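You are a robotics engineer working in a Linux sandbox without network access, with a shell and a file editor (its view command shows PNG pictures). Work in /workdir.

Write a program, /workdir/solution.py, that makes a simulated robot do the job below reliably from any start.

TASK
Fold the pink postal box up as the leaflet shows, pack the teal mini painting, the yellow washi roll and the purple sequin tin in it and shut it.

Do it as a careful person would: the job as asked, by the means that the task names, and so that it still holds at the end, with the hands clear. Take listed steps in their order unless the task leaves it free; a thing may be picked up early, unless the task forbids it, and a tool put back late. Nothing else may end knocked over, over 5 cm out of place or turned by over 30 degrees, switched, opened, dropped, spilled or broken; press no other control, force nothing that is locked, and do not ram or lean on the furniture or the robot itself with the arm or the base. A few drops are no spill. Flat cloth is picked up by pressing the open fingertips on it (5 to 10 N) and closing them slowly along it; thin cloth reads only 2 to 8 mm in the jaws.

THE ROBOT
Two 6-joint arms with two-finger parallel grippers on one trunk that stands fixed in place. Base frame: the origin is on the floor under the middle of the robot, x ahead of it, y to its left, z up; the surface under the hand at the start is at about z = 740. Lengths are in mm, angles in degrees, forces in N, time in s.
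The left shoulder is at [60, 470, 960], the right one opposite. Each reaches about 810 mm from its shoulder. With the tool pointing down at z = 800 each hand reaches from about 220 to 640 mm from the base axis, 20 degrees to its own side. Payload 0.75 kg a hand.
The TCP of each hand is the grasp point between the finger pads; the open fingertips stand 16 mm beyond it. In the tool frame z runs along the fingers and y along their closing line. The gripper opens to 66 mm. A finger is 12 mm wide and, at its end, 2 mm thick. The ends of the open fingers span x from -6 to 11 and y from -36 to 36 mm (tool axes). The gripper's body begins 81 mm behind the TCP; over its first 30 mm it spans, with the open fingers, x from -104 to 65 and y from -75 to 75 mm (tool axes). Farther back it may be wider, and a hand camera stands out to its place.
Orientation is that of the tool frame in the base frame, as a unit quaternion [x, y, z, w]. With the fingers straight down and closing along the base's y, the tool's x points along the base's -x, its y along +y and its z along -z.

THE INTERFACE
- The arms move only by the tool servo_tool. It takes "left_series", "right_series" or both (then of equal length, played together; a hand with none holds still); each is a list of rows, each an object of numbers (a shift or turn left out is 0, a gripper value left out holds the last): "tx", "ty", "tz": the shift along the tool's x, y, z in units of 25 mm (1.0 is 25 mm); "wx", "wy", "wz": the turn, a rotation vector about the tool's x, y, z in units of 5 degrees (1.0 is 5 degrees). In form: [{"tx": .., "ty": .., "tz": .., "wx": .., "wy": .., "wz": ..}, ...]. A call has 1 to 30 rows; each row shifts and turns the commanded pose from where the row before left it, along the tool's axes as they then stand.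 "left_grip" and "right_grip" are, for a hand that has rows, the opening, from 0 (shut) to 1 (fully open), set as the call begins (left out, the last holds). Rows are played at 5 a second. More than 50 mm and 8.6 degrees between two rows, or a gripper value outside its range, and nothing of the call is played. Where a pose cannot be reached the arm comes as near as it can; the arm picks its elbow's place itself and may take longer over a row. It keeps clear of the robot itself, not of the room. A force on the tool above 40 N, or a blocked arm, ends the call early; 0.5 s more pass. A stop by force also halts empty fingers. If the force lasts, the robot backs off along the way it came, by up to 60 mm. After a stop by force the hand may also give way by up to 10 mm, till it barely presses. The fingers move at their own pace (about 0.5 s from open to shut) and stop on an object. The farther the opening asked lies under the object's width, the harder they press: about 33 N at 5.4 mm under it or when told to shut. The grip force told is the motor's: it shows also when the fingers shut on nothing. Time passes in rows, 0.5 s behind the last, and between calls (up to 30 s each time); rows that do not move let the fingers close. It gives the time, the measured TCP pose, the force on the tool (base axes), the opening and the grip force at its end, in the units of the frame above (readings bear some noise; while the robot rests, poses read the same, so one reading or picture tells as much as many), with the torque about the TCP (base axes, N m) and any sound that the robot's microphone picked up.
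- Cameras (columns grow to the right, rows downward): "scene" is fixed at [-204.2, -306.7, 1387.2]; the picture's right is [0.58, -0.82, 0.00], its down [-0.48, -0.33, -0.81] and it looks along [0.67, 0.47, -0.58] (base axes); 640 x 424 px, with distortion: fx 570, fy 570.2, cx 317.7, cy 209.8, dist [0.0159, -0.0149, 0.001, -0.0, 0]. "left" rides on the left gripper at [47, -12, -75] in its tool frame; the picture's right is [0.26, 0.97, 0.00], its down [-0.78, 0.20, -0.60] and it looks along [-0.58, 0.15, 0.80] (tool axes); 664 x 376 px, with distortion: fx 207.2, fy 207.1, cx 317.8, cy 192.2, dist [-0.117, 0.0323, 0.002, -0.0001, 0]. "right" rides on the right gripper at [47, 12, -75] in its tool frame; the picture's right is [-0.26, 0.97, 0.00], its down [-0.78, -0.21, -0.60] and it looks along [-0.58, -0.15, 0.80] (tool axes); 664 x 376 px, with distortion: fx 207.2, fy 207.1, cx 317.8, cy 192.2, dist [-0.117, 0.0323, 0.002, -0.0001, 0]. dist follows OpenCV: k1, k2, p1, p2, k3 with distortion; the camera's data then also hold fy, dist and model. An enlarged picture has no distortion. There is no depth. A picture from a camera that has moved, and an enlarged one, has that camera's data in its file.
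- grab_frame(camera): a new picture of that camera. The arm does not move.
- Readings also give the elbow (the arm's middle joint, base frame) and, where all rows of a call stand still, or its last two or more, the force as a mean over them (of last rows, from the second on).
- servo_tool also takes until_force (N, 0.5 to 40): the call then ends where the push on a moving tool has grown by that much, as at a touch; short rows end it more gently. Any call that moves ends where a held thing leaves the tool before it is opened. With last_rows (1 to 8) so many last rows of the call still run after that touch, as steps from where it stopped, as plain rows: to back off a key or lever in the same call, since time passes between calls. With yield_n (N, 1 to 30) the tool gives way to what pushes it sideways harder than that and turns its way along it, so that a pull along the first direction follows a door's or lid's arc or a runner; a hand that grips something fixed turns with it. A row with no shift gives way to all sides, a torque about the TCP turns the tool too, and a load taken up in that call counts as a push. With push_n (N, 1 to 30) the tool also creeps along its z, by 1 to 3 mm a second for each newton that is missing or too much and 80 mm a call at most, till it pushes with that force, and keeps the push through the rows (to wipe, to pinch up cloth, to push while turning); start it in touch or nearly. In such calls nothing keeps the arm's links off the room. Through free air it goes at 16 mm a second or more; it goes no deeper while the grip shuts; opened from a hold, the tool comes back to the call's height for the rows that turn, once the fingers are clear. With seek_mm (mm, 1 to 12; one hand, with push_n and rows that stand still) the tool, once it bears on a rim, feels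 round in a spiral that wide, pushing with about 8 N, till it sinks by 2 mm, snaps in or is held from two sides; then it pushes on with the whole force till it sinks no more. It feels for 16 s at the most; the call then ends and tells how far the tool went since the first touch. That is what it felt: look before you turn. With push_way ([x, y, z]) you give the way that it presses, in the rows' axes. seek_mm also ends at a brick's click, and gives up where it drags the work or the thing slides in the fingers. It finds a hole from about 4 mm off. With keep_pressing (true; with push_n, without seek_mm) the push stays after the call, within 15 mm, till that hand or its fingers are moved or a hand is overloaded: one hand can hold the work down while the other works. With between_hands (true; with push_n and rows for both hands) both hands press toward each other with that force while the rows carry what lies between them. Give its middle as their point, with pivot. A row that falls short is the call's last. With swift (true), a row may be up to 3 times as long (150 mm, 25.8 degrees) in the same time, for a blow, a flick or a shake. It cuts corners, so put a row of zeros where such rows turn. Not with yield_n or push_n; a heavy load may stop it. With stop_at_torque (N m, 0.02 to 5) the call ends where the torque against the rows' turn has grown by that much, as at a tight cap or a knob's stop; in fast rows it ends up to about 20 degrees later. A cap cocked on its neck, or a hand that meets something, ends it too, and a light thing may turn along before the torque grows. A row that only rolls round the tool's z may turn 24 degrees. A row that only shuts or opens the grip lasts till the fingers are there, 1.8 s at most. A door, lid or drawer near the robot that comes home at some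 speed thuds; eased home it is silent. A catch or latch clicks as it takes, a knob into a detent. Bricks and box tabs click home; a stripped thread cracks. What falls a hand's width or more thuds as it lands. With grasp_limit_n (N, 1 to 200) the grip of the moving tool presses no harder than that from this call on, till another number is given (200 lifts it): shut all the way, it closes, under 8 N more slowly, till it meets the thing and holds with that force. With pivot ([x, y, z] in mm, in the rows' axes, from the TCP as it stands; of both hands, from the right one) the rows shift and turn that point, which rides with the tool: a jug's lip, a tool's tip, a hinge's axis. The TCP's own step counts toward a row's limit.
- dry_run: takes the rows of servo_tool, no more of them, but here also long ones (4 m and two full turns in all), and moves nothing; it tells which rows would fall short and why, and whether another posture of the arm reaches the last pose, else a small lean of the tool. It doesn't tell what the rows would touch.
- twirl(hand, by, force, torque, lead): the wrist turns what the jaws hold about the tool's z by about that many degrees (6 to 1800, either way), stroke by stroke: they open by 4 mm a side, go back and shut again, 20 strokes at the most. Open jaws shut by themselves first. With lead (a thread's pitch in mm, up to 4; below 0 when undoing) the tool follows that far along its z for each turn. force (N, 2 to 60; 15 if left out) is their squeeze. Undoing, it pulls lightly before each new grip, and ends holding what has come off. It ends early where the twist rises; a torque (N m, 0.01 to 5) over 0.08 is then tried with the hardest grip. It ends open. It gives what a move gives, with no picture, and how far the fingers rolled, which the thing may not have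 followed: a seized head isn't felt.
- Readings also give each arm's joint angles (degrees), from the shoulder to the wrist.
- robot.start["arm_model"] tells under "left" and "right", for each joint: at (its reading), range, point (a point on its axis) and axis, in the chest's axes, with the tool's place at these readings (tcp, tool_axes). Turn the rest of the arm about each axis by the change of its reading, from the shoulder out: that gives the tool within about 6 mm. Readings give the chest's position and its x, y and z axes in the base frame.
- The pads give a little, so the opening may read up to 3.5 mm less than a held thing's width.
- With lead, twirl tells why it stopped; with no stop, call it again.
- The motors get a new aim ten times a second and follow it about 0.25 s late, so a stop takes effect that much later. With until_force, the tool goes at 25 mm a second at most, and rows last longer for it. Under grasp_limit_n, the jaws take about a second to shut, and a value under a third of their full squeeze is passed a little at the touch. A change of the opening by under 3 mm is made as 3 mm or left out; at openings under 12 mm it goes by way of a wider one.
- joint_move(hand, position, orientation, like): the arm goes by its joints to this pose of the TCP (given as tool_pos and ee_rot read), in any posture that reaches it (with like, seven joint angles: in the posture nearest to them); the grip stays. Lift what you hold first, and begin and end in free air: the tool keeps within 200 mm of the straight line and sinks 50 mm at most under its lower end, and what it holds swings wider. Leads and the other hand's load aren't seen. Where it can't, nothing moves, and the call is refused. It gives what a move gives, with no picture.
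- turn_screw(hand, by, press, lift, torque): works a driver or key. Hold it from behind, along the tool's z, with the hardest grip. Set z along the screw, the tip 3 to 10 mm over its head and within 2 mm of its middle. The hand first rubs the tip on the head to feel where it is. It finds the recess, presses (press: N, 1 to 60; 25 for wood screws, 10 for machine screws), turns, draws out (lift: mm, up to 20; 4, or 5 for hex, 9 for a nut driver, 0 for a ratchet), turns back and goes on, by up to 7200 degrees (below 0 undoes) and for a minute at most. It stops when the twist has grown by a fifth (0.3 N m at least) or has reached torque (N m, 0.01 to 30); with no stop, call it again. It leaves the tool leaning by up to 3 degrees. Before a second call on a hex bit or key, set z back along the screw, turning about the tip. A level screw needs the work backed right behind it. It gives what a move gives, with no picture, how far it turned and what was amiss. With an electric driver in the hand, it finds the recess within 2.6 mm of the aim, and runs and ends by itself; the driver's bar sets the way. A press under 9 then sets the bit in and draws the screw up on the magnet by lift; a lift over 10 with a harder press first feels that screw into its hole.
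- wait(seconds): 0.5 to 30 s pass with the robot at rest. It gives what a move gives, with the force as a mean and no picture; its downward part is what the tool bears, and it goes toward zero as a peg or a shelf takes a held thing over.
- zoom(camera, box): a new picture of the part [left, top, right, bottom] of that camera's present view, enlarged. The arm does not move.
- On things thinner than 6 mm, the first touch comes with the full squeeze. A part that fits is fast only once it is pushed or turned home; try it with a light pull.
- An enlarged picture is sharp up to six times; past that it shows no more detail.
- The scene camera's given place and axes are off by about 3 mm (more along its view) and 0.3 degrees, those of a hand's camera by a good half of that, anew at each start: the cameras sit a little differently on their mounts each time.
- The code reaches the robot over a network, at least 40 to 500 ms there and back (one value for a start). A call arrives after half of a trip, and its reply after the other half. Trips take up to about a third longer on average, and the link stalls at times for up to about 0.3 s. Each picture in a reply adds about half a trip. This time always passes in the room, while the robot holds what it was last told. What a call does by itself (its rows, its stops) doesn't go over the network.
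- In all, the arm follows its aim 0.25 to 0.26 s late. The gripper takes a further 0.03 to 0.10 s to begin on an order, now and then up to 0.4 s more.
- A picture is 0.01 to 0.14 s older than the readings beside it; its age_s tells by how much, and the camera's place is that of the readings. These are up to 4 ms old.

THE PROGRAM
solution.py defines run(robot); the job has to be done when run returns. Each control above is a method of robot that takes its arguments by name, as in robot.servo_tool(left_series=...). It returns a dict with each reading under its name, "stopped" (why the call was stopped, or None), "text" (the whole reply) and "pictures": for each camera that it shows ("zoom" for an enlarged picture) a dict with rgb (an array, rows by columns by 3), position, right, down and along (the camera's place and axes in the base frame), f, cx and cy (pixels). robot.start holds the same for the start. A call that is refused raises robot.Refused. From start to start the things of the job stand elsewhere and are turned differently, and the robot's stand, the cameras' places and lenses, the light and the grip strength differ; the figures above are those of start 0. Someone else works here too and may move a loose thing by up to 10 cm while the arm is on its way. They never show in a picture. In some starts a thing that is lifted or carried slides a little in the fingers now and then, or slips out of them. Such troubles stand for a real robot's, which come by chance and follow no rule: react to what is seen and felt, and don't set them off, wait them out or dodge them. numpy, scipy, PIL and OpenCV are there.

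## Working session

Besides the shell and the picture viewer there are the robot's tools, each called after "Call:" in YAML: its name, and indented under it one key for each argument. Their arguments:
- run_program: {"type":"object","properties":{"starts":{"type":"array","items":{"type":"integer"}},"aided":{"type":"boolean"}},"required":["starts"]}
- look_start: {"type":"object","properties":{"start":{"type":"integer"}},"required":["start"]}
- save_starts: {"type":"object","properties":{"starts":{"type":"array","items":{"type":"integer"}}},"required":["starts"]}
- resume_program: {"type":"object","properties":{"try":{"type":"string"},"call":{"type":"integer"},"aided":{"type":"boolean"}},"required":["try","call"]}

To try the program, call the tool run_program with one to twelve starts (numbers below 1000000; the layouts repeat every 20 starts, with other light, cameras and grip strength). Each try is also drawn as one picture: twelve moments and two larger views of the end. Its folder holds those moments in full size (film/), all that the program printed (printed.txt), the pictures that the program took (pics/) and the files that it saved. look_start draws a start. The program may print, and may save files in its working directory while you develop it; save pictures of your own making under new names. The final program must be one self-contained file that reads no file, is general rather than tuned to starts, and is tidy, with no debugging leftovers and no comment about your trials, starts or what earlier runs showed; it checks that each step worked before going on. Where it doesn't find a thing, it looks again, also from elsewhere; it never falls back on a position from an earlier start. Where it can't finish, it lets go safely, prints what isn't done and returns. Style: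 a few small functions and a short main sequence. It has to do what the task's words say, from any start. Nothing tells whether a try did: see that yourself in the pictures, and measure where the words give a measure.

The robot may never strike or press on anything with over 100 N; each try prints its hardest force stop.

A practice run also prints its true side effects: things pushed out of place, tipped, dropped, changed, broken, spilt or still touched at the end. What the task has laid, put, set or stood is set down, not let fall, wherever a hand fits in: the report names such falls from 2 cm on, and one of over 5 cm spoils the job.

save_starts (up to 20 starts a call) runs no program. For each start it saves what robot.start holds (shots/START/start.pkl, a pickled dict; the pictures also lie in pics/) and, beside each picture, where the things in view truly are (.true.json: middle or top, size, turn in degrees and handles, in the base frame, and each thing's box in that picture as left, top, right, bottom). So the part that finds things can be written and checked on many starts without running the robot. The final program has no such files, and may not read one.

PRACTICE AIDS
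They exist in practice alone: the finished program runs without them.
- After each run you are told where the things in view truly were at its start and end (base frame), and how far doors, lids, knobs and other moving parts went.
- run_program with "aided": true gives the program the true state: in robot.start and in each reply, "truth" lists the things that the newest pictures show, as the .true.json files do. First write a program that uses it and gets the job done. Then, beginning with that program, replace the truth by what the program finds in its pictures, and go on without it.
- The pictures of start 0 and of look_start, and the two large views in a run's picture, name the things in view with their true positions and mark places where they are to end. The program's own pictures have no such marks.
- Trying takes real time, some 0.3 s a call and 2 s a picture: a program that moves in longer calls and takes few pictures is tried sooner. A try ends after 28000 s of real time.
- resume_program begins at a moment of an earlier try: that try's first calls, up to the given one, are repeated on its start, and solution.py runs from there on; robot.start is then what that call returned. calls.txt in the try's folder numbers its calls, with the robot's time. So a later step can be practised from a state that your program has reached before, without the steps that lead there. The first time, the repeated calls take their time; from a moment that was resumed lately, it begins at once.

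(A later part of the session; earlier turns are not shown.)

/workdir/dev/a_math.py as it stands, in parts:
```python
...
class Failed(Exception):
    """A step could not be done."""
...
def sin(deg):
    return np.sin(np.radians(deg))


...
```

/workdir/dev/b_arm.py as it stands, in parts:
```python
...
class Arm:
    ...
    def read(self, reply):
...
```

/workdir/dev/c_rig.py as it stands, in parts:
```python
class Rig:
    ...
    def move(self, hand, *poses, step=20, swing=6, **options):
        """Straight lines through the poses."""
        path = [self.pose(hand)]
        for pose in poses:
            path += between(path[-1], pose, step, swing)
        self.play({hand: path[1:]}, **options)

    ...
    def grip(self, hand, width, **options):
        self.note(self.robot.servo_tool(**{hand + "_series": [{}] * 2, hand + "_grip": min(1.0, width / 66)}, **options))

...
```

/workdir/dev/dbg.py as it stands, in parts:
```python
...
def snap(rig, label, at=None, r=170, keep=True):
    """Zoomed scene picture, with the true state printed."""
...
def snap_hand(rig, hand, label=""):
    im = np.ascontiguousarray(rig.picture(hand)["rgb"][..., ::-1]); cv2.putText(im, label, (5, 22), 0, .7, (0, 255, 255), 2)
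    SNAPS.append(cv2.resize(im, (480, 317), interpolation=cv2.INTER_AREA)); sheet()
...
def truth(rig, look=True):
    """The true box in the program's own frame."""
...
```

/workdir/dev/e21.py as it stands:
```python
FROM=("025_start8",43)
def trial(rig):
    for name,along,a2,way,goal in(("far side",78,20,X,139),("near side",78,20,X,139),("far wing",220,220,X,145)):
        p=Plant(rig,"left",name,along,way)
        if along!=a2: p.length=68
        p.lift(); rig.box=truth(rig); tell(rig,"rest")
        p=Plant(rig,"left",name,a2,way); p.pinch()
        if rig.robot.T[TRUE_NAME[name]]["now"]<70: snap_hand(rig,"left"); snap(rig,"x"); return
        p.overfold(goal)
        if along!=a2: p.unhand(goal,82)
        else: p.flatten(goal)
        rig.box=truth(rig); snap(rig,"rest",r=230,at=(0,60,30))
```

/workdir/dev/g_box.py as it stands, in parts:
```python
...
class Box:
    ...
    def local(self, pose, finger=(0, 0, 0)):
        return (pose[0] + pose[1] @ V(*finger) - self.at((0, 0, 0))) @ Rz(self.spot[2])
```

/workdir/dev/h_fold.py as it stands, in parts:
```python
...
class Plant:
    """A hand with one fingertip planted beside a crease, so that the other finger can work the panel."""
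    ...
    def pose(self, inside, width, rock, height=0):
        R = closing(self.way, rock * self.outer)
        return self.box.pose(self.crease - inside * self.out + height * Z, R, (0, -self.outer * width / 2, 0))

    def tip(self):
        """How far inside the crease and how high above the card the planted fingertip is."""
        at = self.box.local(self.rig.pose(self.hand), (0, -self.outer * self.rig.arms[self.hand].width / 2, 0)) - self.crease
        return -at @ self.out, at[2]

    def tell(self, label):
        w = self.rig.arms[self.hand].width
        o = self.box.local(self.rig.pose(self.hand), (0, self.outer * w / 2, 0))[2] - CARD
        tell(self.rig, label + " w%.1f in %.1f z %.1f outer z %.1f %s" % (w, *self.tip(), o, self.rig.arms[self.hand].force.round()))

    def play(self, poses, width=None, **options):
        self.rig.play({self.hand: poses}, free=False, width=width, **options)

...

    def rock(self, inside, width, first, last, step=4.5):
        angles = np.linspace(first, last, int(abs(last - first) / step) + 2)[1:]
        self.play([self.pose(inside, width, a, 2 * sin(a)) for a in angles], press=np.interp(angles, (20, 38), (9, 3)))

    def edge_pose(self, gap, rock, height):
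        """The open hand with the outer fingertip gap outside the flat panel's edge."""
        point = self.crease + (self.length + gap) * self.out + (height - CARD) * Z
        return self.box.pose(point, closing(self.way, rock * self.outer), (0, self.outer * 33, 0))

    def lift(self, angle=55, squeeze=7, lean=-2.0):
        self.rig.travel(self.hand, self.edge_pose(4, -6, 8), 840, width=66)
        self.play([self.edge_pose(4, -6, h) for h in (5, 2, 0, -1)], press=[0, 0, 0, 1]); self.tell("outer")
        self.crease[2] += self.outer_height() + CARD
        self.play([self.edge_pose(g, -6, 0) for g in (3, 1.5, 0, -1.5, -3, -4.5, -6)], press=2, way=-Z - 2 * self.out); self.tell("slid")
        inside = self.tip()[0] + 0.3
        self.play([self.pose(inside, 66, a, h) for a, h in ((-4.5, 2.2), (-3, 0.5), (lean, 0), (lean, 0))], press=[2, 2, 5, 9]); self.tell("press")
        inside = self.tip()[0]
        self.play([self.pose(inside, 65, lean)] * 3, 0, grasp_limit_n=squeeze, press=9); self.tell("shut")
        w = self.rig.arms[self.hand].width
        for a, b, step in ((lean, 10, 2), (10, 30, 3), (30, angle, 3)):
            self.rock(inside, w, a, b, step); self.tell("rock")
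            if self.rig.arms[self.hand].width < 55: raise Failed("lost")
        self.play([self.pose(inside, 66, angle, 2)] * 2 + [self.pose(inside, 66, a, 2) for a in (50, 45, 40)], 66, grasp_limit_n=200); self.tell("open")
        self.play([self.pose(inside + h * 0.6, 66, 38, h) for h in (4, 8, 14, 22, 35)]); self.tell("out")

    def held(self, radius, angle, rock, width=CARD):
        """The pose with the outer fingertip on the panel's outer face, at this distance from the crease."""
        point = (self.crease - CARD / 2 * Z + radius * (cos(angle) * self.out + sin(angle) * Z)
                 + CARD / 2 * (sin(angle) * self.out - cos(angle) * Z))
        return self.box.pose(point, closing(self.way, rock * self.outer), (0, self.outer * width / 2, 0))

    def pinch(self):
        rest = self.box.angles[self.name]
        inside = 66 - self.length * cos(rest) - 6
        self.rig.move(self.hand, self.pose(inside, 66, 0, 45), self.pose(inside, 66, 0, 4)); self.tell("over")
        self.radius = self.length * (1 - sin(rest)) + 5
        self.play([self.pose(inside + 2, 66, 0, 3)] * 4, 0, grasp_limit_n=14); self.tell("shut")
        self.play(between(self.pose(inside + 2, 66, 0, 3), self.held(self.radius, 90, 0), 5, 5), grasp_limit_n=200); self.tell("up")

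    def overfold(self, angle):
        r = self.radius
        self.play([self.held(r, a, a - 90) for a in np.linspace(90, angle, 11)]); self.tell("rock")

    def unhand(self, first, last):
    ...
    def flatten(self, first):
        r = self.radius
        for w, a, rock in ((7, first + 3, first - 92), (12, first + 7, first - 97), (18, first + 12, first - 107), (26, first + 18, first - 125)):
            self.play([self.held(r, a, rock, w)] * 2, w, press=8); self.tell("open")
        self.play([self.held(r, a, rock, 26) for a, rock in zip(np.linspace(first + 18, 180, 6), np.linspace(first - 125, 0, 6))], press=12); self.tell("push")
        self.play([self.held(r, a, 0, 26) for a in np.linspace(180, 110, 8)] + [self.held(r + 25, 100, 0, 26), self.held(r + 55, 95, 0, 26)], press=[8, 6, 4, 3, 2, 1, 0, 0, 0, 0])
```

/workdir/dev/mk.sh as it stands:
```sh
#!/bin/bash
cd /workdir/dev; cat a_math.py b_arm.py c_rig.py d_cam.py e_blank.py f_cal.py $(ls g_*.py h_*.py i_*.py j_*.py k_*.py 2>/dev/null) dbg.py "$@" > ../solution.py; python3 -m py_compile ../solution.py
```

Call:
resume_program:
  try: "041_start8"
  call: 51
  aided: true

```text
start 8: the program ran to its end; ended at 136 s after 28 calls; force stops 0; side effects: order box right back ear is still touched; order box back is still touched; picture: runs/042_start8/film.png
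truly, at the start (base frame, mm): pink postal box middle [405.0, 254.0, 749.0], turned 0.0 degrees; teal mini painting middle [356.0, -155.0, 756.0], turned -39.0 degrees; pink postal box inside top [405.0, 256.0, 751.0], turned 0.0 degrees; yellow washi roll middle [383.0, -64.0, 756.0], turned -38.0 degrees; purple sequin tin middle [522.0, -116.0, 756.0], turned -164.0 degrees; pink postal box left side middle [299.0, 254.0, 749.0], turned to -0.0 degrees (shut 90.0, open 0.0); parcel project board middle [390.0, 261.0, 744.0], turned -90.0 degrees; pink postal box left front ear middle [300.0, 161.0, 749.0], turned to -0.0 degrees (shut 90.0, open 0.0); pink postal box front wall middle [406.0, 153.0, 749.0], turned to -0.0 degrees (shut 90.0, open 0.0); pink postal box wall top middle [406.0, 114.0, 749.0], turned to 0.0 degrees (shut 90.0, open 0.0); pink postal box inner wall middle [407.0, 76.0, 749.0], turned to 0.0 degrees (shut 90.0, open 0.0); pink postal box left back ear middle [298.0, 346.0, 749.0], turned to 0.0 degrees (shut 90.0, open 0.0); pink postal box back wall middle [405.0, 356.0, 749.0], turned to -0.0 degrees (shut 90.0, open 0.0); pink postal box right side middle [512.0, 255.0, 749.0], turned to -0.0 degrees (shut 90.0, open 0.0); pink postal box right front ear middle [513.0, 163.0, 749.0], turned to -0.0 degrees (shut 90.0, open 0.0); pink postal box right back ear middle [511.0, 348.0, 749.0], turned to 0.0 degrees (shut 90.0, open 0.0)
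truly, at the end (base frame, mm): pink postal box middle [398.0, 256.0, 749.0], turned 0.0 degrees; teal mini painting middle [356.0, -155.0, 756.0], turned -39.0 degrees; pink postal box inside top [398.0, 258.0, 751.0], turned 0.0 degrees; yellow washi roll middle [383.0, -64.0, 756.0], turned -38.0 degrees; purple sequin tin middle [522.0, -116.0, 756.0], turned -164.0 degrees; pink postal box right back ear middle [498.0, 349.0, 769.0], turned to 9.7 degrees (shut 90.0, open 0.0); pink postal box right side middle [501.0, 257.0, 765.0], turned to 25.5 degrees (shut 90.0, open 0.0); pink postal box back wall middle [397.0, 358.0, 749.0], turned to 0.0 degrees (shut 90.0, open 0.0); parcel project board middle [390.0, 261.0, 744.0], turned -90.0 degrees; pink postal box right lid wing middle [488.0, 458.0, 750.0], turned to 0.1 degrees (shut 90.0, open 0.0); pink postal box lid middle [396.0, 454.0, 750.0], turned to 0.2 degrees (shut 90.0, open 0.0); pink postal box right front ear middle [502.0, 164.0, 764.0], turned to 0.0 degrees (shut 90.0, open 0.0); pink postal box left back ear middle [291.0, 348.0, 749.0], turned to 0.1 degrees (shut 90.0, open 0.0); pink postal box front wall middle [399.0, 154.0, 750.0], turned to 0.5 degrees (shut 90.0, open 0.0); pink postal box left side middle [291.0, 255.0, 749.0], turned to 0.0 degrees (shut 90.0, open 0.0); pink postal box left lid wing middle [304.0, 457.0, 750.0], turned to 0.1 degrees (shut 90.0, open 0.0)
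truly, parts that move: pink postal box left side turns from 90 (shut) to 0 (open) degrees: -0 at the start, -0 to -0 on the way, 0 at the end; pink postal box left front ear turns from 90 (shut) to 0 (open) degrees: -0 at the start, -0 to -0 on the way, -0 at the end; pink postal box front wall turns from 90 (shut) to 0 (open) degrees: -0 at the start, -0 to 0.9 on the way, 0.5 at the end; pink postal box wall top turns from 90 (shut) to 0 (open) degrees: 0 at the start, 0 to 0 on the way, 0 at the end; pink postal box inner wall turns from 90 (shut) to 0 (open) degrees: 0 at the start, 0 to 0 on the way, 0 at the end; pink postal box left back ear turns from 90 (shut) to 0 (open) degrees: 0 at the start, 0 to 0.1 on the way, 0.1 at the end; pink postal box back wall turns from 90 (shut) to 0 (open) degrees: -0 at the start, -5 to -0 on the way, 0 at the end; pink postal box right side turns from 90 (shut) to 0 (open) degrees: -0 at the start, -0.2 to 53.8 on the way, 25.5 at the end
66 {} 63.6 4.7 53.8
clock: 99.2
left_tool_pos: [484.6, 350.1, 789.1]
left_ee_rot: [0.595, 0.657, 0.331, 0.323]
left_contact_force: [4.8, -0.2, 8.6]
left_mean force: [4.59, -0.91, 8.52]
left_wrist_torque: [-0.04, 0.6, 0.07]
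left_width: 63.6
left_grip_force: 4.7
left_joint angles: [26.5, 30.1, 0.0, 132.5, -141.0, 40.8, 78.9]
left_elbow: [241.2, 379.9, 1190.1]
right_tool_pos: [266.3, -400.4, 1101.9]
right_ee_rot: [-0.021, 1.0, 0.003, 0.017]
right_contact_force: [2.7, -0.3, -7.7]
right_mean force: [2.58, -0.25, -7.36]
right_wrist_torque: [0.14, -0.23, 0.03]
right_width: 65.9
right_grip_force: 0.0
right_joint angles: 
66 {'grasp_limit_n': 200} 63.6 4.3 53.8
0 {'grasp_limit_n': 200} 63.3 31.2 53.6
66 {} 65.2 0.1 45.7
66 {} 65.2 0.1 45.4
60 {} 59.9 0.1 38.5
66 {} 64.2 0.1 38.0
0 {'grasp_limit_n': 1} 9.9 2.1 25.7
0 {} 9.9 2.8 25.7
66 {} 64.8 0.0 25.5
62 61.9 65.9
63 63.1 65.9
63.4 63.1 65.9
63.8 64.0 64.0
64.2 64.0 64.0
64.8 65.0 65.0
END call 79 real 69 s
```

```bash
cd /workdir/dev; sed -i 's/"far side",78/"far side",114/; s/"near side",78/"near side",114/' e21.py; ./mk.sh e21.py
```

```text
(no output)
```

Call:
resume_program:
  try: "025_start8"
  call: 43
  aided: true

```text
start 8: the program ran to its end; ended at 96 s after 7 calls; force stops 0; side effects: none; picture: runs/043_start8/film.png
truly, at the start (base frame, mm): pink postal box middle [405.0, 254.0, 749.0], turned 0.0 degrees; teal mini painting middle [356.0, -155.0, 756.0], turned -39.0 degrees; pink postal box inside top [405.0, 256.0, 751.0], turned 0.0 degrees; yellow washi roll middle [383.0, -64.0, 756.0], turned -38.0 degrees; purple sequin tin middle [522.0, -116.0, 756.0], turned -164.0 degrees; pink postal box left side middle [299.0, 254.0, 749.0], turned to -0.0 degrees (shut 90.0, open 0.0); parcel project board middle [390.0, 261.0, 744.0], turned -90.0 degrees; pink postal box left front ear middle [300.0, 161.0, 749.0], turned to -0.0 degrees (shut 90.0, open 0.0); pink postal box front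 wall middle [406.0, 153.0, 749.0], turned to -0.0 degrees (shut 90.0, open 0.0); pink postal box wall top middle [406.0, 114.0, 749.0], turned to 0.0 degrees (shut 90.0, open 0.0); pink postal box inner wall middle [407.0, 76.0, 749.0], turned to 0.0 degrees (shut 90.0, open 0.0); pink postal box left back ear middle [298.0, 346.0, 749.0], turned to 0.0 degrees (shut 90.0, open 0.0); pink postal box back wall middle [405.0, 356.0, 749.0], turned to -0.0 degrees (shut 90.0, open 0.0); pink postal box right side middle [512.0, 255.0, 749.0], turned to -0.0 degrees (shut 90.0, open 0.0); pink postal box right front ear middle [513.0, 163.0, 749.0], turned to -0.0 degrees (shut 90.0, open 0.0); pink postal box right back ear middle [511.0, 348.0, 749.0], turned to 0.0 degrees (shut 90.0, open 0.0)
truly, at the end (base frame, mm): pink postal box middle [404.0, 254.0, 749.0], turned 0.0 degrees; teal mini painting middle [356.0, -155.0, 756.0], turned -39.0 degrees; pink postal box inside top [404.0, 256.0, 751.0], turned 0.0 degrees; yellow washi roll middle [383.0, -64.0, 756.0], turned -38.0 degrees; purple sequin tin middle [522.0, -116.0, 756.0], turned -164.0 degrees; pink postal box right back ear middle [510.0, 348.0, 750.0], turned to 0.0 degrees (shut 90.0, open 0.0); pink postal box back wall middle [404.0, 356.0, 749.0], turned to -0.0 degrees (shut 90.0, open 0.0); pink postal box right lid wing middle [495.0, 456.0, 750.0], turned to 0.1 degrees (shut 90.0, open 0.0); pink postal box right side middle [511.0, 255.0, 750.0], turned to 0.0 degrees (shut 90.0, open 0.0); pink postal box lid middle [403.0, 453.0, 749.0], turned to 0.0 degrees (shut 90.0, open 0.0); parcel project board middle [390.0, 261.0, 744.0], turned -90.0 degrees; pink postal box left back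 ear middle [297.0, 346.0, 749.0], turned to 0.0 degrees (shut 90.0, open 0.0); pink postal box lid flap middle [402.0, 544.0, 749.0], turned to -0.0 degrees (shut 90.0, open 0.0); pink postal box left lid wing middle [311.0, 455.0, 749.0], turned to 0.0 degrees (shut 90.0, open 0.0); pink postal box right front ear middle [512.0, 162.0, 750.0], turned to 0.0 degrees (shut 90.0, open 0.0); pink postal box left side middle [298.0, 253.0, 749.0], turned to -0.0 degrees (shut 90.0, open 0.0)
truly, parts that move: pink postal box left side turns from 90 (shut) to 0 (open) degrees: -0 at the start, -0 to -0 on the way, -0 at the end; pink postal box left front ear turns from 90 (shut) to 0 (open) degrees: -0 at the start, -0 to -0 on the way, -0 at the end; pink postal box front wall turns from 90 (shut) to 0 (open) degrees: -0 at the start, -0 to -0 on the way, -0 at the end; pink postal box wall top turns from 90 (shut) to 0 (open) degrees: 0 at the start, 0 to 0 on the way, 0 at the end; pink postal box inner wall turns from 90 (shut) to 0 (open) degrees: 0 at the start, 0 to 0 on the way, 0 at the end; pink postal box left back ear turns from 90 (shut) to 0 (open) degrees: 0 at the start, 0 to 0 on the way, 0 at the end; pink postal box back wall turns from 90 (shut) to 0 (open) degrees: -0 at the start, -0 to -0 on the way, -0 at the end; pink postal box right side turns from 90 (shut) to 0 (open) degrees: -0 at the start, -0 to 6.7 on the way, 0 at the end
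[45] outer w65.7 in -7.2 z 3.0 outer z -3.6 [-12.   1.   6.] | 405 254 749 y0 t0 | 
[46] slid w65.9 in 3.8 z 3.8 outer z -3.6 [20. -1.  1.] | 405 254 749 y0 t0 | 
[47] press w65.9 in 4.1 z -0.4 outer z -3.2 [11. -2. 18.] | 405 254 749 y0 t0 | 
[48] shut w65.2 in 4.2 z -0.3 outer z -2.9 [ 2.  1. 16.] | 405 254 749 y0 t0 | 
[49] rock w64.8 in 3.8 z 0.2 outer z 10.8 [16. -3.  6.] | 404 254 749 y0 t0 | Rf=7 ebf=7
[50] rock w46.5 in 0.2 z 1.8 outer z 24.0 [ 8. -2. -5.] | 404 254 749 y0 t0 | 
    try: trial(rig)
         ~~~~~^^^^^
  File "solution.py", line 805, in trial
    p.lift(); rig.box=truth(rig); tell(rig,"rest")
    ~~~~~~^^
  File "solution.py", line 655, in lift
    if self.rig.arms[self.hand].width < 55: raise Failed("lost")
                                            ^^^^^^^^^^^^^^^^^^^^
<run_path>.Failed: lost

END call 50 real 16 s
```

```bash
cd /workdir/dev; sed -i 's/"far side",114/"far side",78/; s/"near side",114/"near side",78/' e21.py; python3 - <<'E'
s=open('h_fold.py').read()
s=s.replace("""        self.play([self.pose(inside, 66, angle, 2)] * 2 +""","""        if self.length == 68: self.rig.grip(self.hand, 0, grasp_limit_n=200); self.tell("hard")
        self.play([self.pose(inside, 66, angle, 2)] * 2 +""")
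open('h_fold.py','w').write(s)
E
./mk.sh e21.py
```

```text
(no output)
```

Call:
resume_program:
  try: "025_start8"
  call: 43
  aided: true

```text
start 8: the program ran to its end; ended at 174 s after 48 calls; force stops 0; side effects: none; picture: runs/044_start8/film.png
truly, at the start (base frame, mm): pink postal box middle [405.0, 254.0, 749.0], turned 0.0 degrees; teal mini painting middle [356.0, -155.0, 756.0], turned -39.0 degrees; pink postal box inside top [405.0, 256.0, 751.0], turned 0.0 degrees; yellow washi roll middle [383.0, -64.0, 756.0], turned -38.0 degrees; purple sequin tin middle [522.0, -116.0, 756.0], turned -164.0 degrees; pink postal box left side middle [299.0, 254.0, 749.0], turned to -0.0 degrees (shut 90.0, open 0.0); parcel project board middle [390.0, 261.0, 744.0], turned -90.0 degrees; pink postal box left front ear middle [300.0, 161.0, 749.0], turned to -0.0 degrees (shut 90.0, open 0.0); pink postal box front wall middle [406.0, 153.0, 749.0], turned to -0.0 degrees (shut 90.0, open 0.0); pink postal box wall top middle [406.0, 114.0, 749.0], turned to 0.0 degrees (shut 90.0, open 0.0); pink postal box inner wall middle [407.0, 76.0, 749.0], turned to 0.0 degrees (shut 90.0, open 0.0); pink postal box left back ear middle [298.0, 346.0, 749.0], turned to 0.0 degrees (shut 90.0, open 0.0); pink postal box back wall middle [405.0, 356.0, 749.0], turned to -0.0 degrees (shut 90.0, open 0.0); pink postal box right side middle [512.0, 255.0, 749.0], turned to -0.0 degrees (shut 90.0, open 0.0); pink postal box right front ear middle [513.0, 163.0, 749.0], turned to -0.0 degrees (shut 90.0, open 0.0); pink postal box right back ear middle [511.0, 348.0, 749.0], turned to 0.0 degrees (shut 90.0, open 0.0)
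truly, at the end (base frame, mm): pink postal box middle [402.0, 265.0, 749.0], turned 1.0 degrees; teal mini painting middle [356.0, -155.0, 756.0], turned -39.0 degrees; pink postal box inside top [402.0, 266.0, 751.0], turned 1.0 degrees; yellow washi roll middle [383.0, -64.0, 756.0], turned -38.0 degrees; purple sequin tin middle [522.0, -116.0, 756.0], turned -164.0 degrees; pink postal box right lid wing middle [491.0, 467.0, 753.0], turned to 8.5 degrees (shut 90.0, open 0.0); pink postal box lid middle [399.0, 463.0, 749.0], turned to 0.0 degrees (shut 90.0, open 0.0); pink postal box lid flap middle [398.0, 554.0, 750.0], turned to 0.2 degrees (shut 90.0, open 0.0); pink postal box right back ear middle [486.0, 359.0, 782.0], turned to -1.1 degrees (shut 90.0, open 0.0); pink postal box back wall middle [401.0, 366.0, 749.0], turned to -0.0 degrees (shut 90.0, open 0.0); pink postal box left lid wing middle [308.0, 465.0, 750.0], turned to 0.4 degrees (shut 90.0, open 0.0); pink postal box left back ear middle [315.0, 356.0, 781.0], turned to 0.1 degrees (shut 90.0, open 0.0); pink postal box right side middle [487.0, 266.0, 782.0], turned to 68.3 degrees (shut 90.0, open 0.0); parcel project board middle [390.0, 261.0, 744.0], turned -90.0 degrees; pink postal box left side middle [317.0, 263.0, 782.0], turned to 65.7 degrees (shut 90.0, open 0.0); pink postal box right front ear middle [489.0, 173.0, 782.0], turned to -1.1 degrees (shut 90.0, open 0.0)
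truly, parts that move: pink postal box left side turns from 90 (shut) to 0 (open) degrees: -0 at the start, -0 to 129.7 on the way, 65.7 at the end; pink postal box left front ear turns from 90 (shut) to 0 (open) degrees: -0 at the start, -0 to 0.8 on the way, 0.2 at the end; pink postal box front wall turns from 90 (shut) to 0 (open) degrees: -0 at the start, -0.1 to 0.7 on the way, -0 at the end; pink postal box wall top turns from 90 (shut) to 0 (open) degrees: 0 at the start, -0.1 to 0.1 on the way, 0 at the end; pink postal box inner wall turns from 90 (shut) to 0 (open) degrees: 0 at the start, 0 to 0 on the way, 0 at the end; pink postal box left back ear turns from 90 (shut) to 0 (open) degrees: 0 at the start, -1.8 to 1.4 on the way, 0.1 at the end; pink postal box back wall turns from 90 (shut) to 0 (open) degrees: -0 at the start, -1.8 to 1.1 on the way, -0 at the end; pink postal box right side turns from 90 (shut) to 0 (open) degrees: -0 at the start, -0.1 to 136.9 on the way, 68.3 at the end
 -5.0 z 44.9 outer z 44.7 [-15.   7.   2.] | 384 258 750 y0 t0 | Rf=82
[64] rest | 382 257 750 y0 t0 | Rf=70
[66] outer w65.9 in -5.3 z 4.3 outer z -3.0 [ 4. -1. 23.] | 382 257 750 y0 t0 | Rf=70
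[67] slid w65.9 in 6.7 z 4.6 outer z -2.9 [-11.   5.   6.] | 392 256 749 y-1 t0 | Rf=70
[68] press w65.2 in 5.6 z -1.0 outer z -3.2 [ 4. -5. 11.] | 392 256 749 y-1 t0 | Rf=70
[69] shut w64.0 in 4.4 z -1.1 outer z -3.4 [ 8. -4. 13.] | 391 257 749 y-1 t0 | Rf=70
[70] rock w64.0 in 2.6 z -2.9 outer z 8.5 [-12.   3.   8.] | 390 258 749 y-1 t0 | Ln=10 Rf=70
[71] rock w64.0 in 4.1 z -2.0 outer z 30.0 [-13.   4.   5.] | 392 258 750 y-1 t0 | Ln=29 Rf=69
[72] rock w63.6 in 5.5 z 0.7 outer z 52.6 [-14.   5.   7.] | 394 257 750 y-1 t0 | Ln=53 Rf=69 ebn=-2
[73] hard w63.3 in 5.4 z 0.6 outer z 52.4 [-11.   3.   7.] | 394 257 750 y-1 t0 | Ln=54 Rf=69 ebn=-2
[74] open w65.7 in 6.5 z -0.0 outer z 42.1 [12. -4. -5.] | 395 259 750 y-1 t1 | Ln=27 Rf=69 B=-2
[75] out w65.9 in 26.8 z 32.4 outer z 72.9 [-5.  0. -7.] | 404 262 750 y0 t0 | Ln=24 Rf=69
[76] rest | 404 262 750 y0 t0 | Ln=24 Rf=69
[77] over w65.9 in -3.2 z 3.9 outer z 3.7 [ 5. -2.  6.] | 404 262 750 y0 t0 | Ln=24 Rf=69
[78] shut w53.0 in -9.5 z 3.1 outer z 3.7 [-12.   7.   9.] | 404 262 749 y0 t0 | Ln=25 Rf=69
[79] up w3.0 in 1.2 z 43.3 outer z 43.3 [-4.  1. -9.] | 407 263 756 y-2 t5 | Ln=79 Rf=68
[80] rock w3.2 in 34.9 z 27.3 outer z 29.7 [-16.   5.   4.] | 419 262 752 y-1 t2 | Ln=130 Rf=68
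[81] back w2.5 in -4.5 z 43.5 outer z 43.2 [11. -7. -5.] | 404 266 757 y0 t5 | Ln=76 Rf=68
[84] rest | 404 265 750 y0 t0 | Ln=66 Rf=68
[86] outer w65.2 in -0.5 z 3.3 outer z -3.6 [3. 1. 8.] | 404 265 750 y0 t0 | Ln=66 Rf=68
[87] slid w65.9 in 10.1 z 3.9 outer z -3.5 [18.  0.  0.] | 403 265 749 y1 t0 | Ln=66 Rf=68
[88] press w65.5 in 9.5 z -0.3 outer z -3.2 [ 9.  0. 18.] | 403 265 749 y1 t0 | Ln=66 Rf=68
[89] shut w64.8 in 9.6 z -0.3 outer z -3.2 [11.  2. 17.] | 403 265 749 y1 t0 | Ln=66 Rf=68
[90] rock w64.2 in 9.4 z 0.1 outer z 10.5 [14.  1.  7.] | 403 265 749 y1 t0 | Ln=66 Rf=68 wf=14
[91] rock w22.6 in -4.6 z 6.7 outer z 16.8 [ 5.  2. -2.] | 402 265 749 y1 t0 | Ln=66 Rf=68 wf=8
    try: trial(rig)
         ~~~~~^^^^^
  File "solution.py", line 806, in trial
    p.lift(); rig.box=truth(rig); tell(rig,"rest")
    ~~~~~~^^
  File "solution.py", line 655, in lift
    if self.rig.arms[self.hand].width < 55: raise Failed("lost")
                                            ^^^^^^^^^^^^^^^^^^^^
<run_path>.Failed: lost

END call 91 real 120 s
```

```bash
cd /workdir/dev; sed -n 8,20p ../runs/044_start8/printed.txt; cat > e25.py <<'E'
FROM=("044_start8",91)
def trial(rig):
    p=Plant(rig,"left","far wing",220,X)
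    rig.move("left",p.pose(20,30,20,30)); rig.grip("left",66,grasp_limit_n=200); rig.box=truth(rig)
    p=Plant(rig,"left","far wing",220,X)
    p.lift(); rig.box=truth(rig); tell(rig,"rest")
    p=Plant(rig,"left","far wing",220,X); p.pinch()
    if rig.robot.T["right lid wing"]["now"]<70: snap_hand(rig,"left"); snap(rig,"x"); return
    p.overfold(145); p.flatten(145)
    rig.box=truth(rig); snap(rig,"rest",r=230,at=(0,60,30))
E
./mk.sh e25.py
```

```text
[52] hard w63.3 in 4.8 z 0.6 outer z 51.6 [ 7. -1.  5.] | 398 254 750 y1 t0 | Rf=54 ebf=-2
[53] open w65.7 in 4.0 z 0.5 outer z 41.9 [-3. -1. -6.] | 399 254 750 y1 t1 | Rf=28 B=-2
[54] out w65.9 in 26.1 z 31.6 outer z 71.0 [ 9. -3. -8.] | 383 255 749 y1 t0 | Rf=24
[55] rest | 383 255 749 y1 t0 | Rf=24
[56] over w65.9 in -1.2 z 2.6 outer z 2.2 [-6.  3.  4.] | 383 255 749 y1 t0 | Rf=24
[57] shut w53.2 in -9.6 z 3.0 outer z 3.0 [-4.  2.  8.] | 385 255 749 y1 t0 | Rf=23
[58] up w1.9 in -0.7 z 43.6 outer z 43.6 [12. -5. -4.] | 385 255 749 y1 t0 | Rf=89
[59] rock w1.9 in 33.4 z 29.0 outer z 30.4 [ 3. -2.  6.] | 385 254 750 y1 t0 | Rf=137 ebf=-2
[60] back w1.7 in -5.0 z 44.9 outer z 44.7 [-15.   7.   2.] | 384 258 750 y0 t0 | Rf=82
[64] rest | 382 257 750 y0 t0 | Rf=70
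[66] outer w65.9 in -5.3 z 4.3 outer z -3.0 [ 4. -1. 23.] | 382 257 750 y0 t0 | Rf=70
[67] slid w65.9 in 6.7 z 4.6 outer z -2.9 [-11.   5.   6.] | 392 256 749 y-1 t0 | Rf=70
[68] press w65.2 in 5.6 z -1.0 outer z -3.2 [ 4. -5. 11.] | 392 256 749 y-1 t0 | Rf=70
```

Call:
resume_program:
  try: "044_start8"
  call: 91
  aided: true

```text
start 8: the program ran to its end; ended at 191 s after 10 calls; force stops 0; side effects: order box right dust is still touched; picture: runs/045_start8/film.png
truly, at the start (base frame, mm): pink postal box middle [405.0, 254.0, 749.0], turned 0.0 degrees; teal mini painting middle [356.0, -155.0, 756.0], turned -39.0 degrees; pink postal box inside top [405.0, 256.0, 751.0], turned 0.0 degrees; yellow washi roll middle [383.0, -64.0, 756.0], turned -38.0 degrees; purple sequin tin middle [522.0, -116.0, 756.0], turned -164.0 degrees; pink postal box left side middle [299.0, 254.0, 749.0], turned to -0.0 degrees (shut 90.0, open 0.0); parcel project board middle [390.0, 261.0, 744.0], turned -90.0 degrees; pink postal box left front ear middle [300.0, 161.0, 749.0], turned to -0.0 degrees (shut 90.0, open 0.0); pink postal box front wall middle [406.0, 153.0, 749.0], turned to -0.0 degrees (shut 90.0, open 0.0); pink postal box wall top middle [406.0, 114.0, 749.0], turned to 0.0 degrees (shut 90.0, open 0.0); pink postal box inner wall middle [407.0, 76.0, 749.0], turned to 0.0 degrees (shut 90.0, open 0.0); pink postal box left back ear middle [298.0, 346.0, 749.0], turned to 0.0 degrees (shut 90.0, open 0.0); pink postal box back wall middle [405.0, 356.0, 749.0], turned to -0.0 degrees (shut 90.0, open 0.0); pink postal box right side middle [512.0, 255.0, 749.0], turned to -0.0 degrees (shut 90.0, open 0.0); pink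 postal box right front ear middle [513.0, 163.0, 749.0], turned to -0.0 degrees (shut 90.0, open 0.0); pink postal box right back ear middle [511.0, 348.0, 749.0], turned to 0.0 degrees (shut 90.0, open 0.0)
truly, at the end (base frame, mm): pink postal box middle [398.0, 265.0, 749.0], turned 3.0 degrees; teal mini painting middle [356.0, -155.0, 756.0], turned -39.0 degrees; pink postal box inside top [398.0, 266.0, 751.0], turned 3.0 degrees; yellow washi roll middle [383.0, -64.0, 756.0], turned -38.0 degrees; purple sequin tin middle [522.0, -116.0, 756.0], turned -164.0 degrees; pink postal box right lid wing middle [475.0, 470.0, 763.0], turned to 34.5 degrees (shut 90.0, open 0.0); pink postal box lid middle [388.0, 463.0, 749.0], turned to 0.0 degrees (shut 90.0, open 0.0); pink postal box lid flap middle [383.0, 554.0, 750.0], turned to 0.2 degrees (shut 90.0, open 0.0); pink postal box right back ear middle [478.0, 362.0, 782.0], turned to -1.1 degrees (shut 90.0, open 0.0); pink postal box back wall middle [393.0, 366.0, 749.0], turned to -0.0 degrees (shut 90.0, open 0.0); pink postal box left lid wing middle [296.0, 461.0, 750.0], turned to 0.4 degrees (shut 90.0, open 0.0); pink postal box left back ear middle [308.0, 353.0, 781.0], turned to 0.1 degrees (shut 90.0, open 0.0); pink postal box right side middle [483.0, 269.0, 782.0], turned to 68.2 degrees (shut 90.0, open 0.0); parcel project board middle [390.0, 261.0, 744.0], turned -90.0 degrees; pink postal box left side middle [312.0, 260.0, 781.0], turned to 65.3 degrees (shut 90.0, open 0.0); pink postal box right front ear middle [488.0, 176.0, 782.0], turned to -1.1 degrees (shut 90.0, open 0.0)
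truly, parts that move: pink postal box left side turns from 90 (shut) to 0 (open) degrees: -0 at the start, -0 to 129.7 on the way, 65.3 at the end; pink postal box left front ear turns from 90 (shut) to 0 (open) degrees: -0 at the start, -0 to 0.8 on the way, 0.2 at the end; pink postal box front wall turns from 90 (shut) to 0 (open) degrees: -0 at the start, -0.1 to 0.7 on the way, -0 at the end; pink postal box wall top turns from 90 (shut) to 0 (open) degrees: 0 at the start, -0.1 to 0.1 on the way, 0 at the end; pink postal box inner wall turns from 90 (shut) to 0 (open) degrees: 0 at the start, 0 to 0 on the way, 0 at the end; pink postal box left back ear turns from 90 (shut) to 0 (open) degrees: 0 at the start, -1.8 to 1.4 on the way, 0.1 at the end; pink postal box back wall turns from 90 (shut) to 0 (open) degrees: -0 at the start, -1.8 to 1.1 on the way, -0 at the end; pink postal box right side turns from 90 (shut) to 0 (open) degrees: -0 at the start, -0.1 to 136.9 on the way, 68.2 at the end
[96] outer w65.5 in 0.5 z 4.1 outer z -3.6 [ 0. -1. 10.] | 402 265 749 y1 t0 | Ln=66 Rf=68 wf=8
[97] slid w65.9 in 10.7 z 5.3 outer z -3.5 [19. -0. -0.] | 401 264 749 y2 t0 | Ln=66 Rf=68 wf=8
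[98] press w65.5 in 10.7 z -0.1 outer z -3.8 [11.  0. 18.] | 401 264 749 y2 t0 | Ln=66 Rf=68 wf=8
[99] shut w64.6 in 10.3 z -0.2 outer z -3.7 [13. -0. 17.] | 401 264 749 y2 t0 | Ln=66 Rf=68 wf=8
[100] rock w64.0 in 10.3 z 0.3 outer z 9.7 [16. -1.  2.] | 401 264 749 y2 t0 | Ln=66 Rf=68 wf=21
[101] rock w54.7 in 8.4 z 4.0 outer z 29.7 [12.  2. -5.] | 398 265 749 y3 t0 | Ln=65 Rf=68 wf=34
    try: trial(rig)
         ~~~~~^^^^^
  File "solution.py", line 806, in trial
    p.lift(); rig.box=truth(rig); tell(rig,"rest")
    ~~~~~~^^
  File "solution.py", line 655, in lift
    if self.rig.arms[self.hand].width < 55: raise Failed("lost")
                                            ^^^^^^^^^^^^^^^^^^^^
<run_path>.Failed: lost

END call 101 real 133 s
```

```bash
cd /workdir/dev; python3 - <<'E'
s=open('h_fold.py').read()
a=s.index("    def rock("); b=s.index("    def edge_pose")
s=s[:a]+'''    def rock(self, inside, width, first, last, step=4.5, press=10, **options):
        angles = np.linspace(first, last, int(abs(last - first) / step) + 2)[1:]
        self.play([self.pose(inside, width, a, 2 * sin(a)) for a in angles], press=press, **options)

'''+s[b:]
a=s.index("        for a, b, step in ((lean, 10"); b=s.index("    def held(")
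s=s[:a]+'''        for a, b, step in ((lean, 10, 2), (10, 30, 3), (30, angle, 4), (angle, 21, 5)):
            self.rock(inside, w, a, b, step); self.tell("rock")
            if self.rig.arms[self.hand].width < 50: raise Failed("lost")
        if self.length == 68: self.rig.grip(self.hand, 0, grasp_limit_n=200); self.tell("hard")
        self.play([self.pose(inside, 66, 21, 1)] * 2 + [self.pose(inside, 66, a, 0.5) for a in (16, 11, 6, 1)], 66, grasp_limit_n=200, press=[4, 4, 3, 3, 2, 1]); self.tell("open")
        self.play([self.pose(inside, 66, 0, h) for h in (2, 4, 4)]); self.tell("out")

'''+s[b:]
s=s.replace("""self.pose(inside, 66, 0, 45), self.pose(inside, 66, 0, 4))""","self.pose(inside, 66, 0, 4))").replace("squeeze=7","squeeze=9")
s=s.replace("""        r = self.radius
        self.play([self.held(r, a, a - 90) for a in np.linspace(90, angle, 11)]); self.tell("rock")""","""        r = self.radius
        self.play([self.held(r, 90, 0)] * 6, push_n=3); self.tell("seat"); print(self.rig.reply["text"][-300:])
        self.play([self.held(r, a, a - 90) for a in np.linspace(90, angle, 11)], push_n=3); self.tell("rock")""")
open('h_fold.py','w').write(s)
E
cat > e25.py <<'E'
FROM=("044_start8",84)
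def trial(rig):
    p=Plant(rig,"left","far wing",220,X)
    p.lift(); rig.box=truth(rig); tell(rig,"rest")
    p=Plant(rig,"left","far wing",220,X); p.pinch()
    if rig.robot.T["right lid wing"]["now"]<70: snap_hand(rig,"left"); snap(rig,"x"); return
    p.overfold(145); p.flatten(145)
    rig.box=truth(rig); snap(rig,"rest",r=230,at=(0,60,30))
E
./mk.sh e25.py
```

```text
(no output)
```

Call:
resume_program:
  try: "044_start8"
  call: 84
  aided: true

```text
start 8: the program ran to its end; ended at 172 s after 7 calls; force stops 0; side effects: none; picture: runs/046_start8/film.png
truly, at the start (base frame, mm): pink postal box middle [405.0, 254.0, 749.0], turned 0.0 degrees; teal mini painting middle [356.0, -155.0, 756.0], turned -39.0 degrees; pink postal box inside top [405.0, 256.0, 751.0], turned 0.0 degrees; yellow washi roll middle [383.0, -64.0, 756.0], turned -38.0 degrees; purple sequin tin middle [522.0, -116.0, 756.0], turned -164.0 degrees; pink postal box left side middle [299.0, 254.0, 749.0], turned to -0.0 degrees (shut 90.0, open 0.0); parcel project board middle [390.0, 261.0, 744.0], turned -90.0 degrees; pink postal box left front ear middle [300.0, 161.0, 749.0], turned to -0.0 degrees (shut 90.0, open 0.0); pink postal box front wall middle [406.0, 153.0, 749.0], turned to -0.0 degrees (shut 90.0, open 0.0); pink postal box wall top middle [406.0, 114.0, 749.0], turned to 0.0 degrees (shut 90.0, open 0.0); pink postal box inner wall middle [407.0, 76.0, 749.0], turned to 0.0 degrees (shut 90.0, open 0.0); pink postal box left back ear middle [298.0, 346.0, 749.0], turned to 0.0 degrees (shut 90.0, open 0.0); pink postal box back wall middle [405.0, 356.0, 749.0], turned to -0.0 degrees (shut 90.0, open 0.0); pink postal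 box right side middle [512.0, 255.0, 749.0], turned to -0.0 degrees (shut 90.0, open 0.0); pink postal box right front ear middle [513.0, 163.0, 749.0], turned to -0.0 degrees (shut 90.0, open 0.0); pink postal box right back ear middle [511.0, 348.0, 749.0], turned to 0.0 degrees (shut 90.0, open 0.0)
truly, at the end (base frame, mm): pink postal box middle [402.0, 264.0, 750.0], turned 1.0 degrees; teal mini painting middle [356.0, -155.0, 756.0], turned -39.0 degrees; pink postal box inside top [402.0, 266.0, 751.0], turned 1.0 degrees; yellow washi roll middle [383.0, -64.0, 756.0], turned -38.0 degrees; purple sequin tin middle [522.0, -116.0, 756.0], turned -164.0 degrees; pink postal box right lid wing middle [490.0, 467.0, 753.0], turned to 7.4 degrees (shut 90.0, open 0.0); pink postal box lid middle [398.0, 463.0, 749.0], turned to 0.0 degrees (shut 90.0, open 0.0); pink postal box lid flap middle [397.0, 554.0, 750.0], turned to 0.2 degrees (shut 90.0, open 0.0); pink postal box right back ear middle [485.0, 359.0, 782.0], turned to -1.1 degrees (shut 90.0, open 0.0); pink postal box back wall middle [400.0, 366.0, 750.0], turned to -0.0 degrees (shut 90.0, open 0.0); pink postal box left lid wing middle [307.0, 464.0, 750.0], turned to 0.4 degrees (shut 90.0, open 0.0); pink postal box left back ear middle [315.0, 356.0, 781.0], turned to 0.1 degrees (shut 90.0, open 0.0); pink postal box right side middle [487.0, 266.0, 782.0], turned to 68.3 degrees (shut 90.0, open 0.0); parcel project board middle [390.0, 261.0, 744.0], turned -90.0 degrees; pink postal box left side middle [316.0, 263.0, 782.0], turned to 65.7 degrees (shut 90.0, open 0.0); pink postal box right front ear middle [489.0, 173.0, 782.0], turned to -1.1 degrees (shut 90.0, open 0.0)
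truly, parts that move: pink postal box left side turns from 90 (shut) to 0 (open) degrees: -0 at the start, -0 to 129.7 on the way, 65.7 at the end; pink postal box left front ear turns from 90 (shut) to 0 (open) degrees: -0 at the start, -0 to 0.8 on the way, 0.2 at the end; pink postal box front wall turns from 90 (shut) to 0 (open) degrees: -0 at the start, -0.1 to 0.7 on the way, -0 at the end; pink postal box wall top turns from 90 (shut) to 0 (open) degrees: 0 at the start, -0.1 to 0.1 on the way, 0 at the end; pink postal box inner wall turns from 90 (shut) to 0 (open) degrees: 0 at the start, 0 to 0 on the way, 0 at the end; pink postal box left back ear turns from 90 (shut) to 0 (open) degrees: 0 at the start, -1.8 to 1.4 on the way, 0.1 at the end; pink postal box back wall turns from 90 (shut) to 0 (open) degrees: -0 at the start, -1.8 to 1.1 on the way, -0 at the end; pink postal box right side turns from 90 (shut) to 0 (open) degrees: -0 at the start, -0.1 to 136.9 on the way, 68.3 at the end
[86] outer w65.2 in -0.3 z 3.2 outer z -3.5 [4. 2. 7.] | 404 265 750 y0 t0 | Ln=66 Rf=68
[87] slid w65.9 in 10.3 z 3.7 outer z -3.6 [19.  1.  1.] | 403 265 749 y1 t0 | Ln=66 Rf=68
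[88] press w65.7 in 9.8 z -0.5 outer z -3.1 [ 8.  1. 18.] | 403 265 749 y1 t0 | Ln=66 Rf=68
[89] shut w64.8 in 10.0 z -0.3 outer z -3.1 [11.  1. 14.] | 403 265 749 y1 t0 | Ln=66 Rf=68
[90] rock w64.4 in 9.9 z 0.1 outer z 10.7 [16.  0.  9.] | 403 265 749 y1 t0 | Ln=66 Rf=68 wf=14
[91] rock w42.2 in 5.5 z 1.5 outer z 20.7 [5. 1. 0.] | 402 264 749 y1 t0 | Ln=66 Rf=68 wf=7
    try: trial(rig)
         ~~~~~^^^^^
  File "solution.py", line 805, in trial
    p.lift(); rig.box=truth(rig); tell(rig,"rest")
    ~~~~~~^^
  File "solution.py", line 655, in lift
    if self.rig.arms[self.hand].width < 50: raise Failed("lost")
                                            ^^^^^^^^^^^^^^^^^^^^
<run_path>.Failed: lost

END call 91 real 109 s
```

```bash
cd /workdir/dev; sed -i 's/for a in angles\], press=press, \*\*options)/for a in angles], press=press, way=-Z - 0.8 * self.out, **options)/' h_fold.py; ./mk.sh e25.py
```

```text
(no output)
```

Call:
resume_program:
  try: "044_start8"
  call: 84
  aided: true

```text
start 8: the program ran to its end; ended at 173 s after 7 calls; force stops 0; side effects: none; picture: runs/047_start8/film.png
truly, at the start (base frame, mm): pink postal box middle [405.0, 254.0, 749.0], turned 0.0 degrees; teal mini painting middle [356.0, -155.0, 756.0], turned -39.0 degrees; pink postal box inside top [405.0, 256.0, 751.0], turned 0.0 degrees; yellow washi roll middle [383.0, -64.0, 756.0], turned -38.0 degrees; purple sequin tin middle [522.0, -116.0, 756.0], turned -164.0 degrees; pink postal box left side middle [299.0, 254.0, 749.0], turned to -0.0 degrees (shut 90.0, open 0.0); parcel project board middle [390.0, 261.0, 744.0], turned -90.0 degrees; pink postal box left front ear middle [300.0, 161.0, 749.0], turned to -0.0 degrees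 (shut 90.0, open 0.0); pink postal box front wall middle [406.0, 153.0, 749.0], turned to -0.0 degrees (shut 90.0, open 0.0); pink postal box wall top middle [406.0, 114.0, 749.0], turned to 0.0 degrees (shut 90.0, open 0.0); pink postal box inner wall middle [407.0, 76.0, 749.0], turned to 0.0 degrees (shut 90.0, open 0.0); pink postal box left back ear middle [298.0, 346.0, 749.0], turned to 0.0 degrees (shut 90.0, open 0.0); pink postal box back wall middle [405.0, 356.0, 749.0], turned to -0.0 degrees (shut 90.0, open 0.0); pink postal box right side middle [512.0, 255.0, 749.0], turned to -0.0 degrees (shut 90.0, open 0.0); pink postal box right front ear middle [513.0, 163.0, 749.0], turned to -0.0 degrees (shut 90.0, open 0.0); pink postal box right back ear middle [511.0, 348.0, 749.0], turned to 0.0 degrees (shut 90.0, open 0.0)
truly, at the end (base frame, mm): pink postal box middle [399.0, 264.0, 749.0], turned 1.0 degrees; teal mini painting middle [356.0, -155.0, 756.0], turned -39.0 degrees; pink postal box inside top [399.0, 266.0, 751.0], turned 1.0 degrees; yellow washi roll middle [383.0, -64.0, 756.0], turned -38.0 degrees; purple sequin tin middle [522.0, -116.0, 756.0], turned -164.0 degrees; pink postal box right lid wing middle [487.0, 467.0, 754.0], turned to 10.3 degrees (shut 90.0, open 0.0); pink postal box lid middle [396.0, 462.0, 749.0], turned to 0.0 degrees (shut 90.0, open 0.0); pink postal box lid flap middle [394.0, 554.0, 750.0], turned to 0.2 degrees (shut 90.0, open 0.0); pink postal box right back ear middle [482.0, 358.0, 782.0], turned to -1.1 degrees (shut 90.0, open 0.0); pink postal box back wall middle [397.0, 366.0, 749.0], turned to -0.0 degrees (shut 90.0, open 0.0); pink postal box left lid wing middle [304.0, 464.0, 750.0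], turned to 0.4 degrees (shut 90.0, open 0.0); pink postal box left back ear middle [311.0, 356.0, 781.0], turned to 0.1 degrees (shut 90.0, open 0.0); pink postal box right side middle [483.0, 266.0, 782.0], turned to 68.3 degrees (shut 90.0, open 0.0); parcel project board middle [390.0, 261.0, 744.0], turned -90.0 degrees; pink postal box left side middle [313.0, 263.0, 781.0], turned to 65.5 degrees (shut 90.0, open 0.0); pink postal box right front ear middle [485.0, 173.0, 782.0], turned to -1.1 degrees (shut 90.0, open 0.0)
truly, parts that move: pink postal box left side turns from 90 (shut) to 0 (open) degrees: -0 at the start, -0 to 66 on the way, 65.5 at the end; pink postal box left front ear turns from 90 (shut) to 0 (open) degrees: -0 at the start, -0 to 0.2 on the way, 0.2 at the end; pink postal box front wall turns from 90 (shut) to 0 (open) degrees: -0 at the start, -0 to -0 on the way, -0 at the end; pink postal box wall top turns from 90 (shut) to 0 (open) degrees: 0 at the start, 0 to 0 on the way, 0 at the end; pink postal box inner wall turns from 90 (shut) to 0 (open) degrees: 0 at the start, 0 to 0 on the way, 0 at the end; pink postal box left back ear turns from 90 (shut) to 0 (open) degrees: 0 at the start, 0 to 0.1 on the way, 0.1 at the end; pink postal box back wall turns from 90 (shut) to 0 (open) degrees: -0 at the start, -0 to -0 on the way, -0 at the end; pink postal box right side turns from 90 (shut) to 0 (open) degrees: -0 at the start, -0 to 68.3 on the way, 68.3 at the end
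[86] outer w65.2 in -0.3 z 3.2 outer z -3.5 [4. 2. 7.] | 404 265 750 y0 t0 | Ln=66 Rf=68
[87] slid w65.9 in 10.0 z 3.6 outer z -3.7 [20.  1.  1.] | 403 265 749 y1 t0 | Ln=66 Rf=68
[88] press w65.5 in 9.4 z -0.5 outer z -3.3 [12.  1. 18.] | 403 265 749 y1 t0 | Ln=66 Rf=68
[89] shut w64.8 in 9.4 z -0.4 outer z -3.2 [11.  2. 17.] | 403 265 749 y1 t0 | Ln=66 Rf=68
[90] rock w63.8 in 12.7 z 0.0 outer z 9.8 [21.  1. 10.] | 400 264 749 y1 t0 | Ln=66 Rf=68 wf=13
[91] rock w30.4 in 7.5 z 1.2 outer z 14.7 [1. 3. 4.] | 399 264 749 y1 t0 | Ln=66 Rf=68 wf=10
    try: trial(rig)
         ~~~~~^^^^^
  File "solution.py", line 805, in trial
    p.lift(); rig.box=truth(rig); tell(rig,"rest")
    ~~~~~~^^
  File "solution.py", line 655, in lift
    if self.rig.arms[self.hand].width < 50: raise Failed("lost")
                                            ^^^^^^^^^^^^^^^^^^^^
<run_path>.Failed: lost

END call 91 real 16 s
```

```bash
cd /workdir/dev; cat > e26.py <<'E'
FROM=("047_start8",89)
def trial(rig):
    p=Plant(rig,"left","far wing",220,X); p.crease[2]-=.5
    i=p.tip()[0]
    for a in range(2,44,4):
        p.rock(i,64.8,a-4,a,2,grasp_limit_n=14); T=rig.robot.T; th=T["right lid wing"]["now"]; w=rig.arms["left"].width
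        R=rig.pose("left")[1]
        print(a,"rock %.1f wing %.1f w %.1f F %.1f"%(np.degrees(np.arcsin(R[2,1])),th,w,rig.reply["left_grip_force"]),np.round(p.tip(),1),"depth %.1f"%(1.5+61.5*sin(th)-rig.box.local(rig.pose("left"),(0,w/2,0))[2]-.5),rig.arms["left"].force.round())
        if w<50: break
E
./mk.sh e26.py
```

```text
(no output)
```

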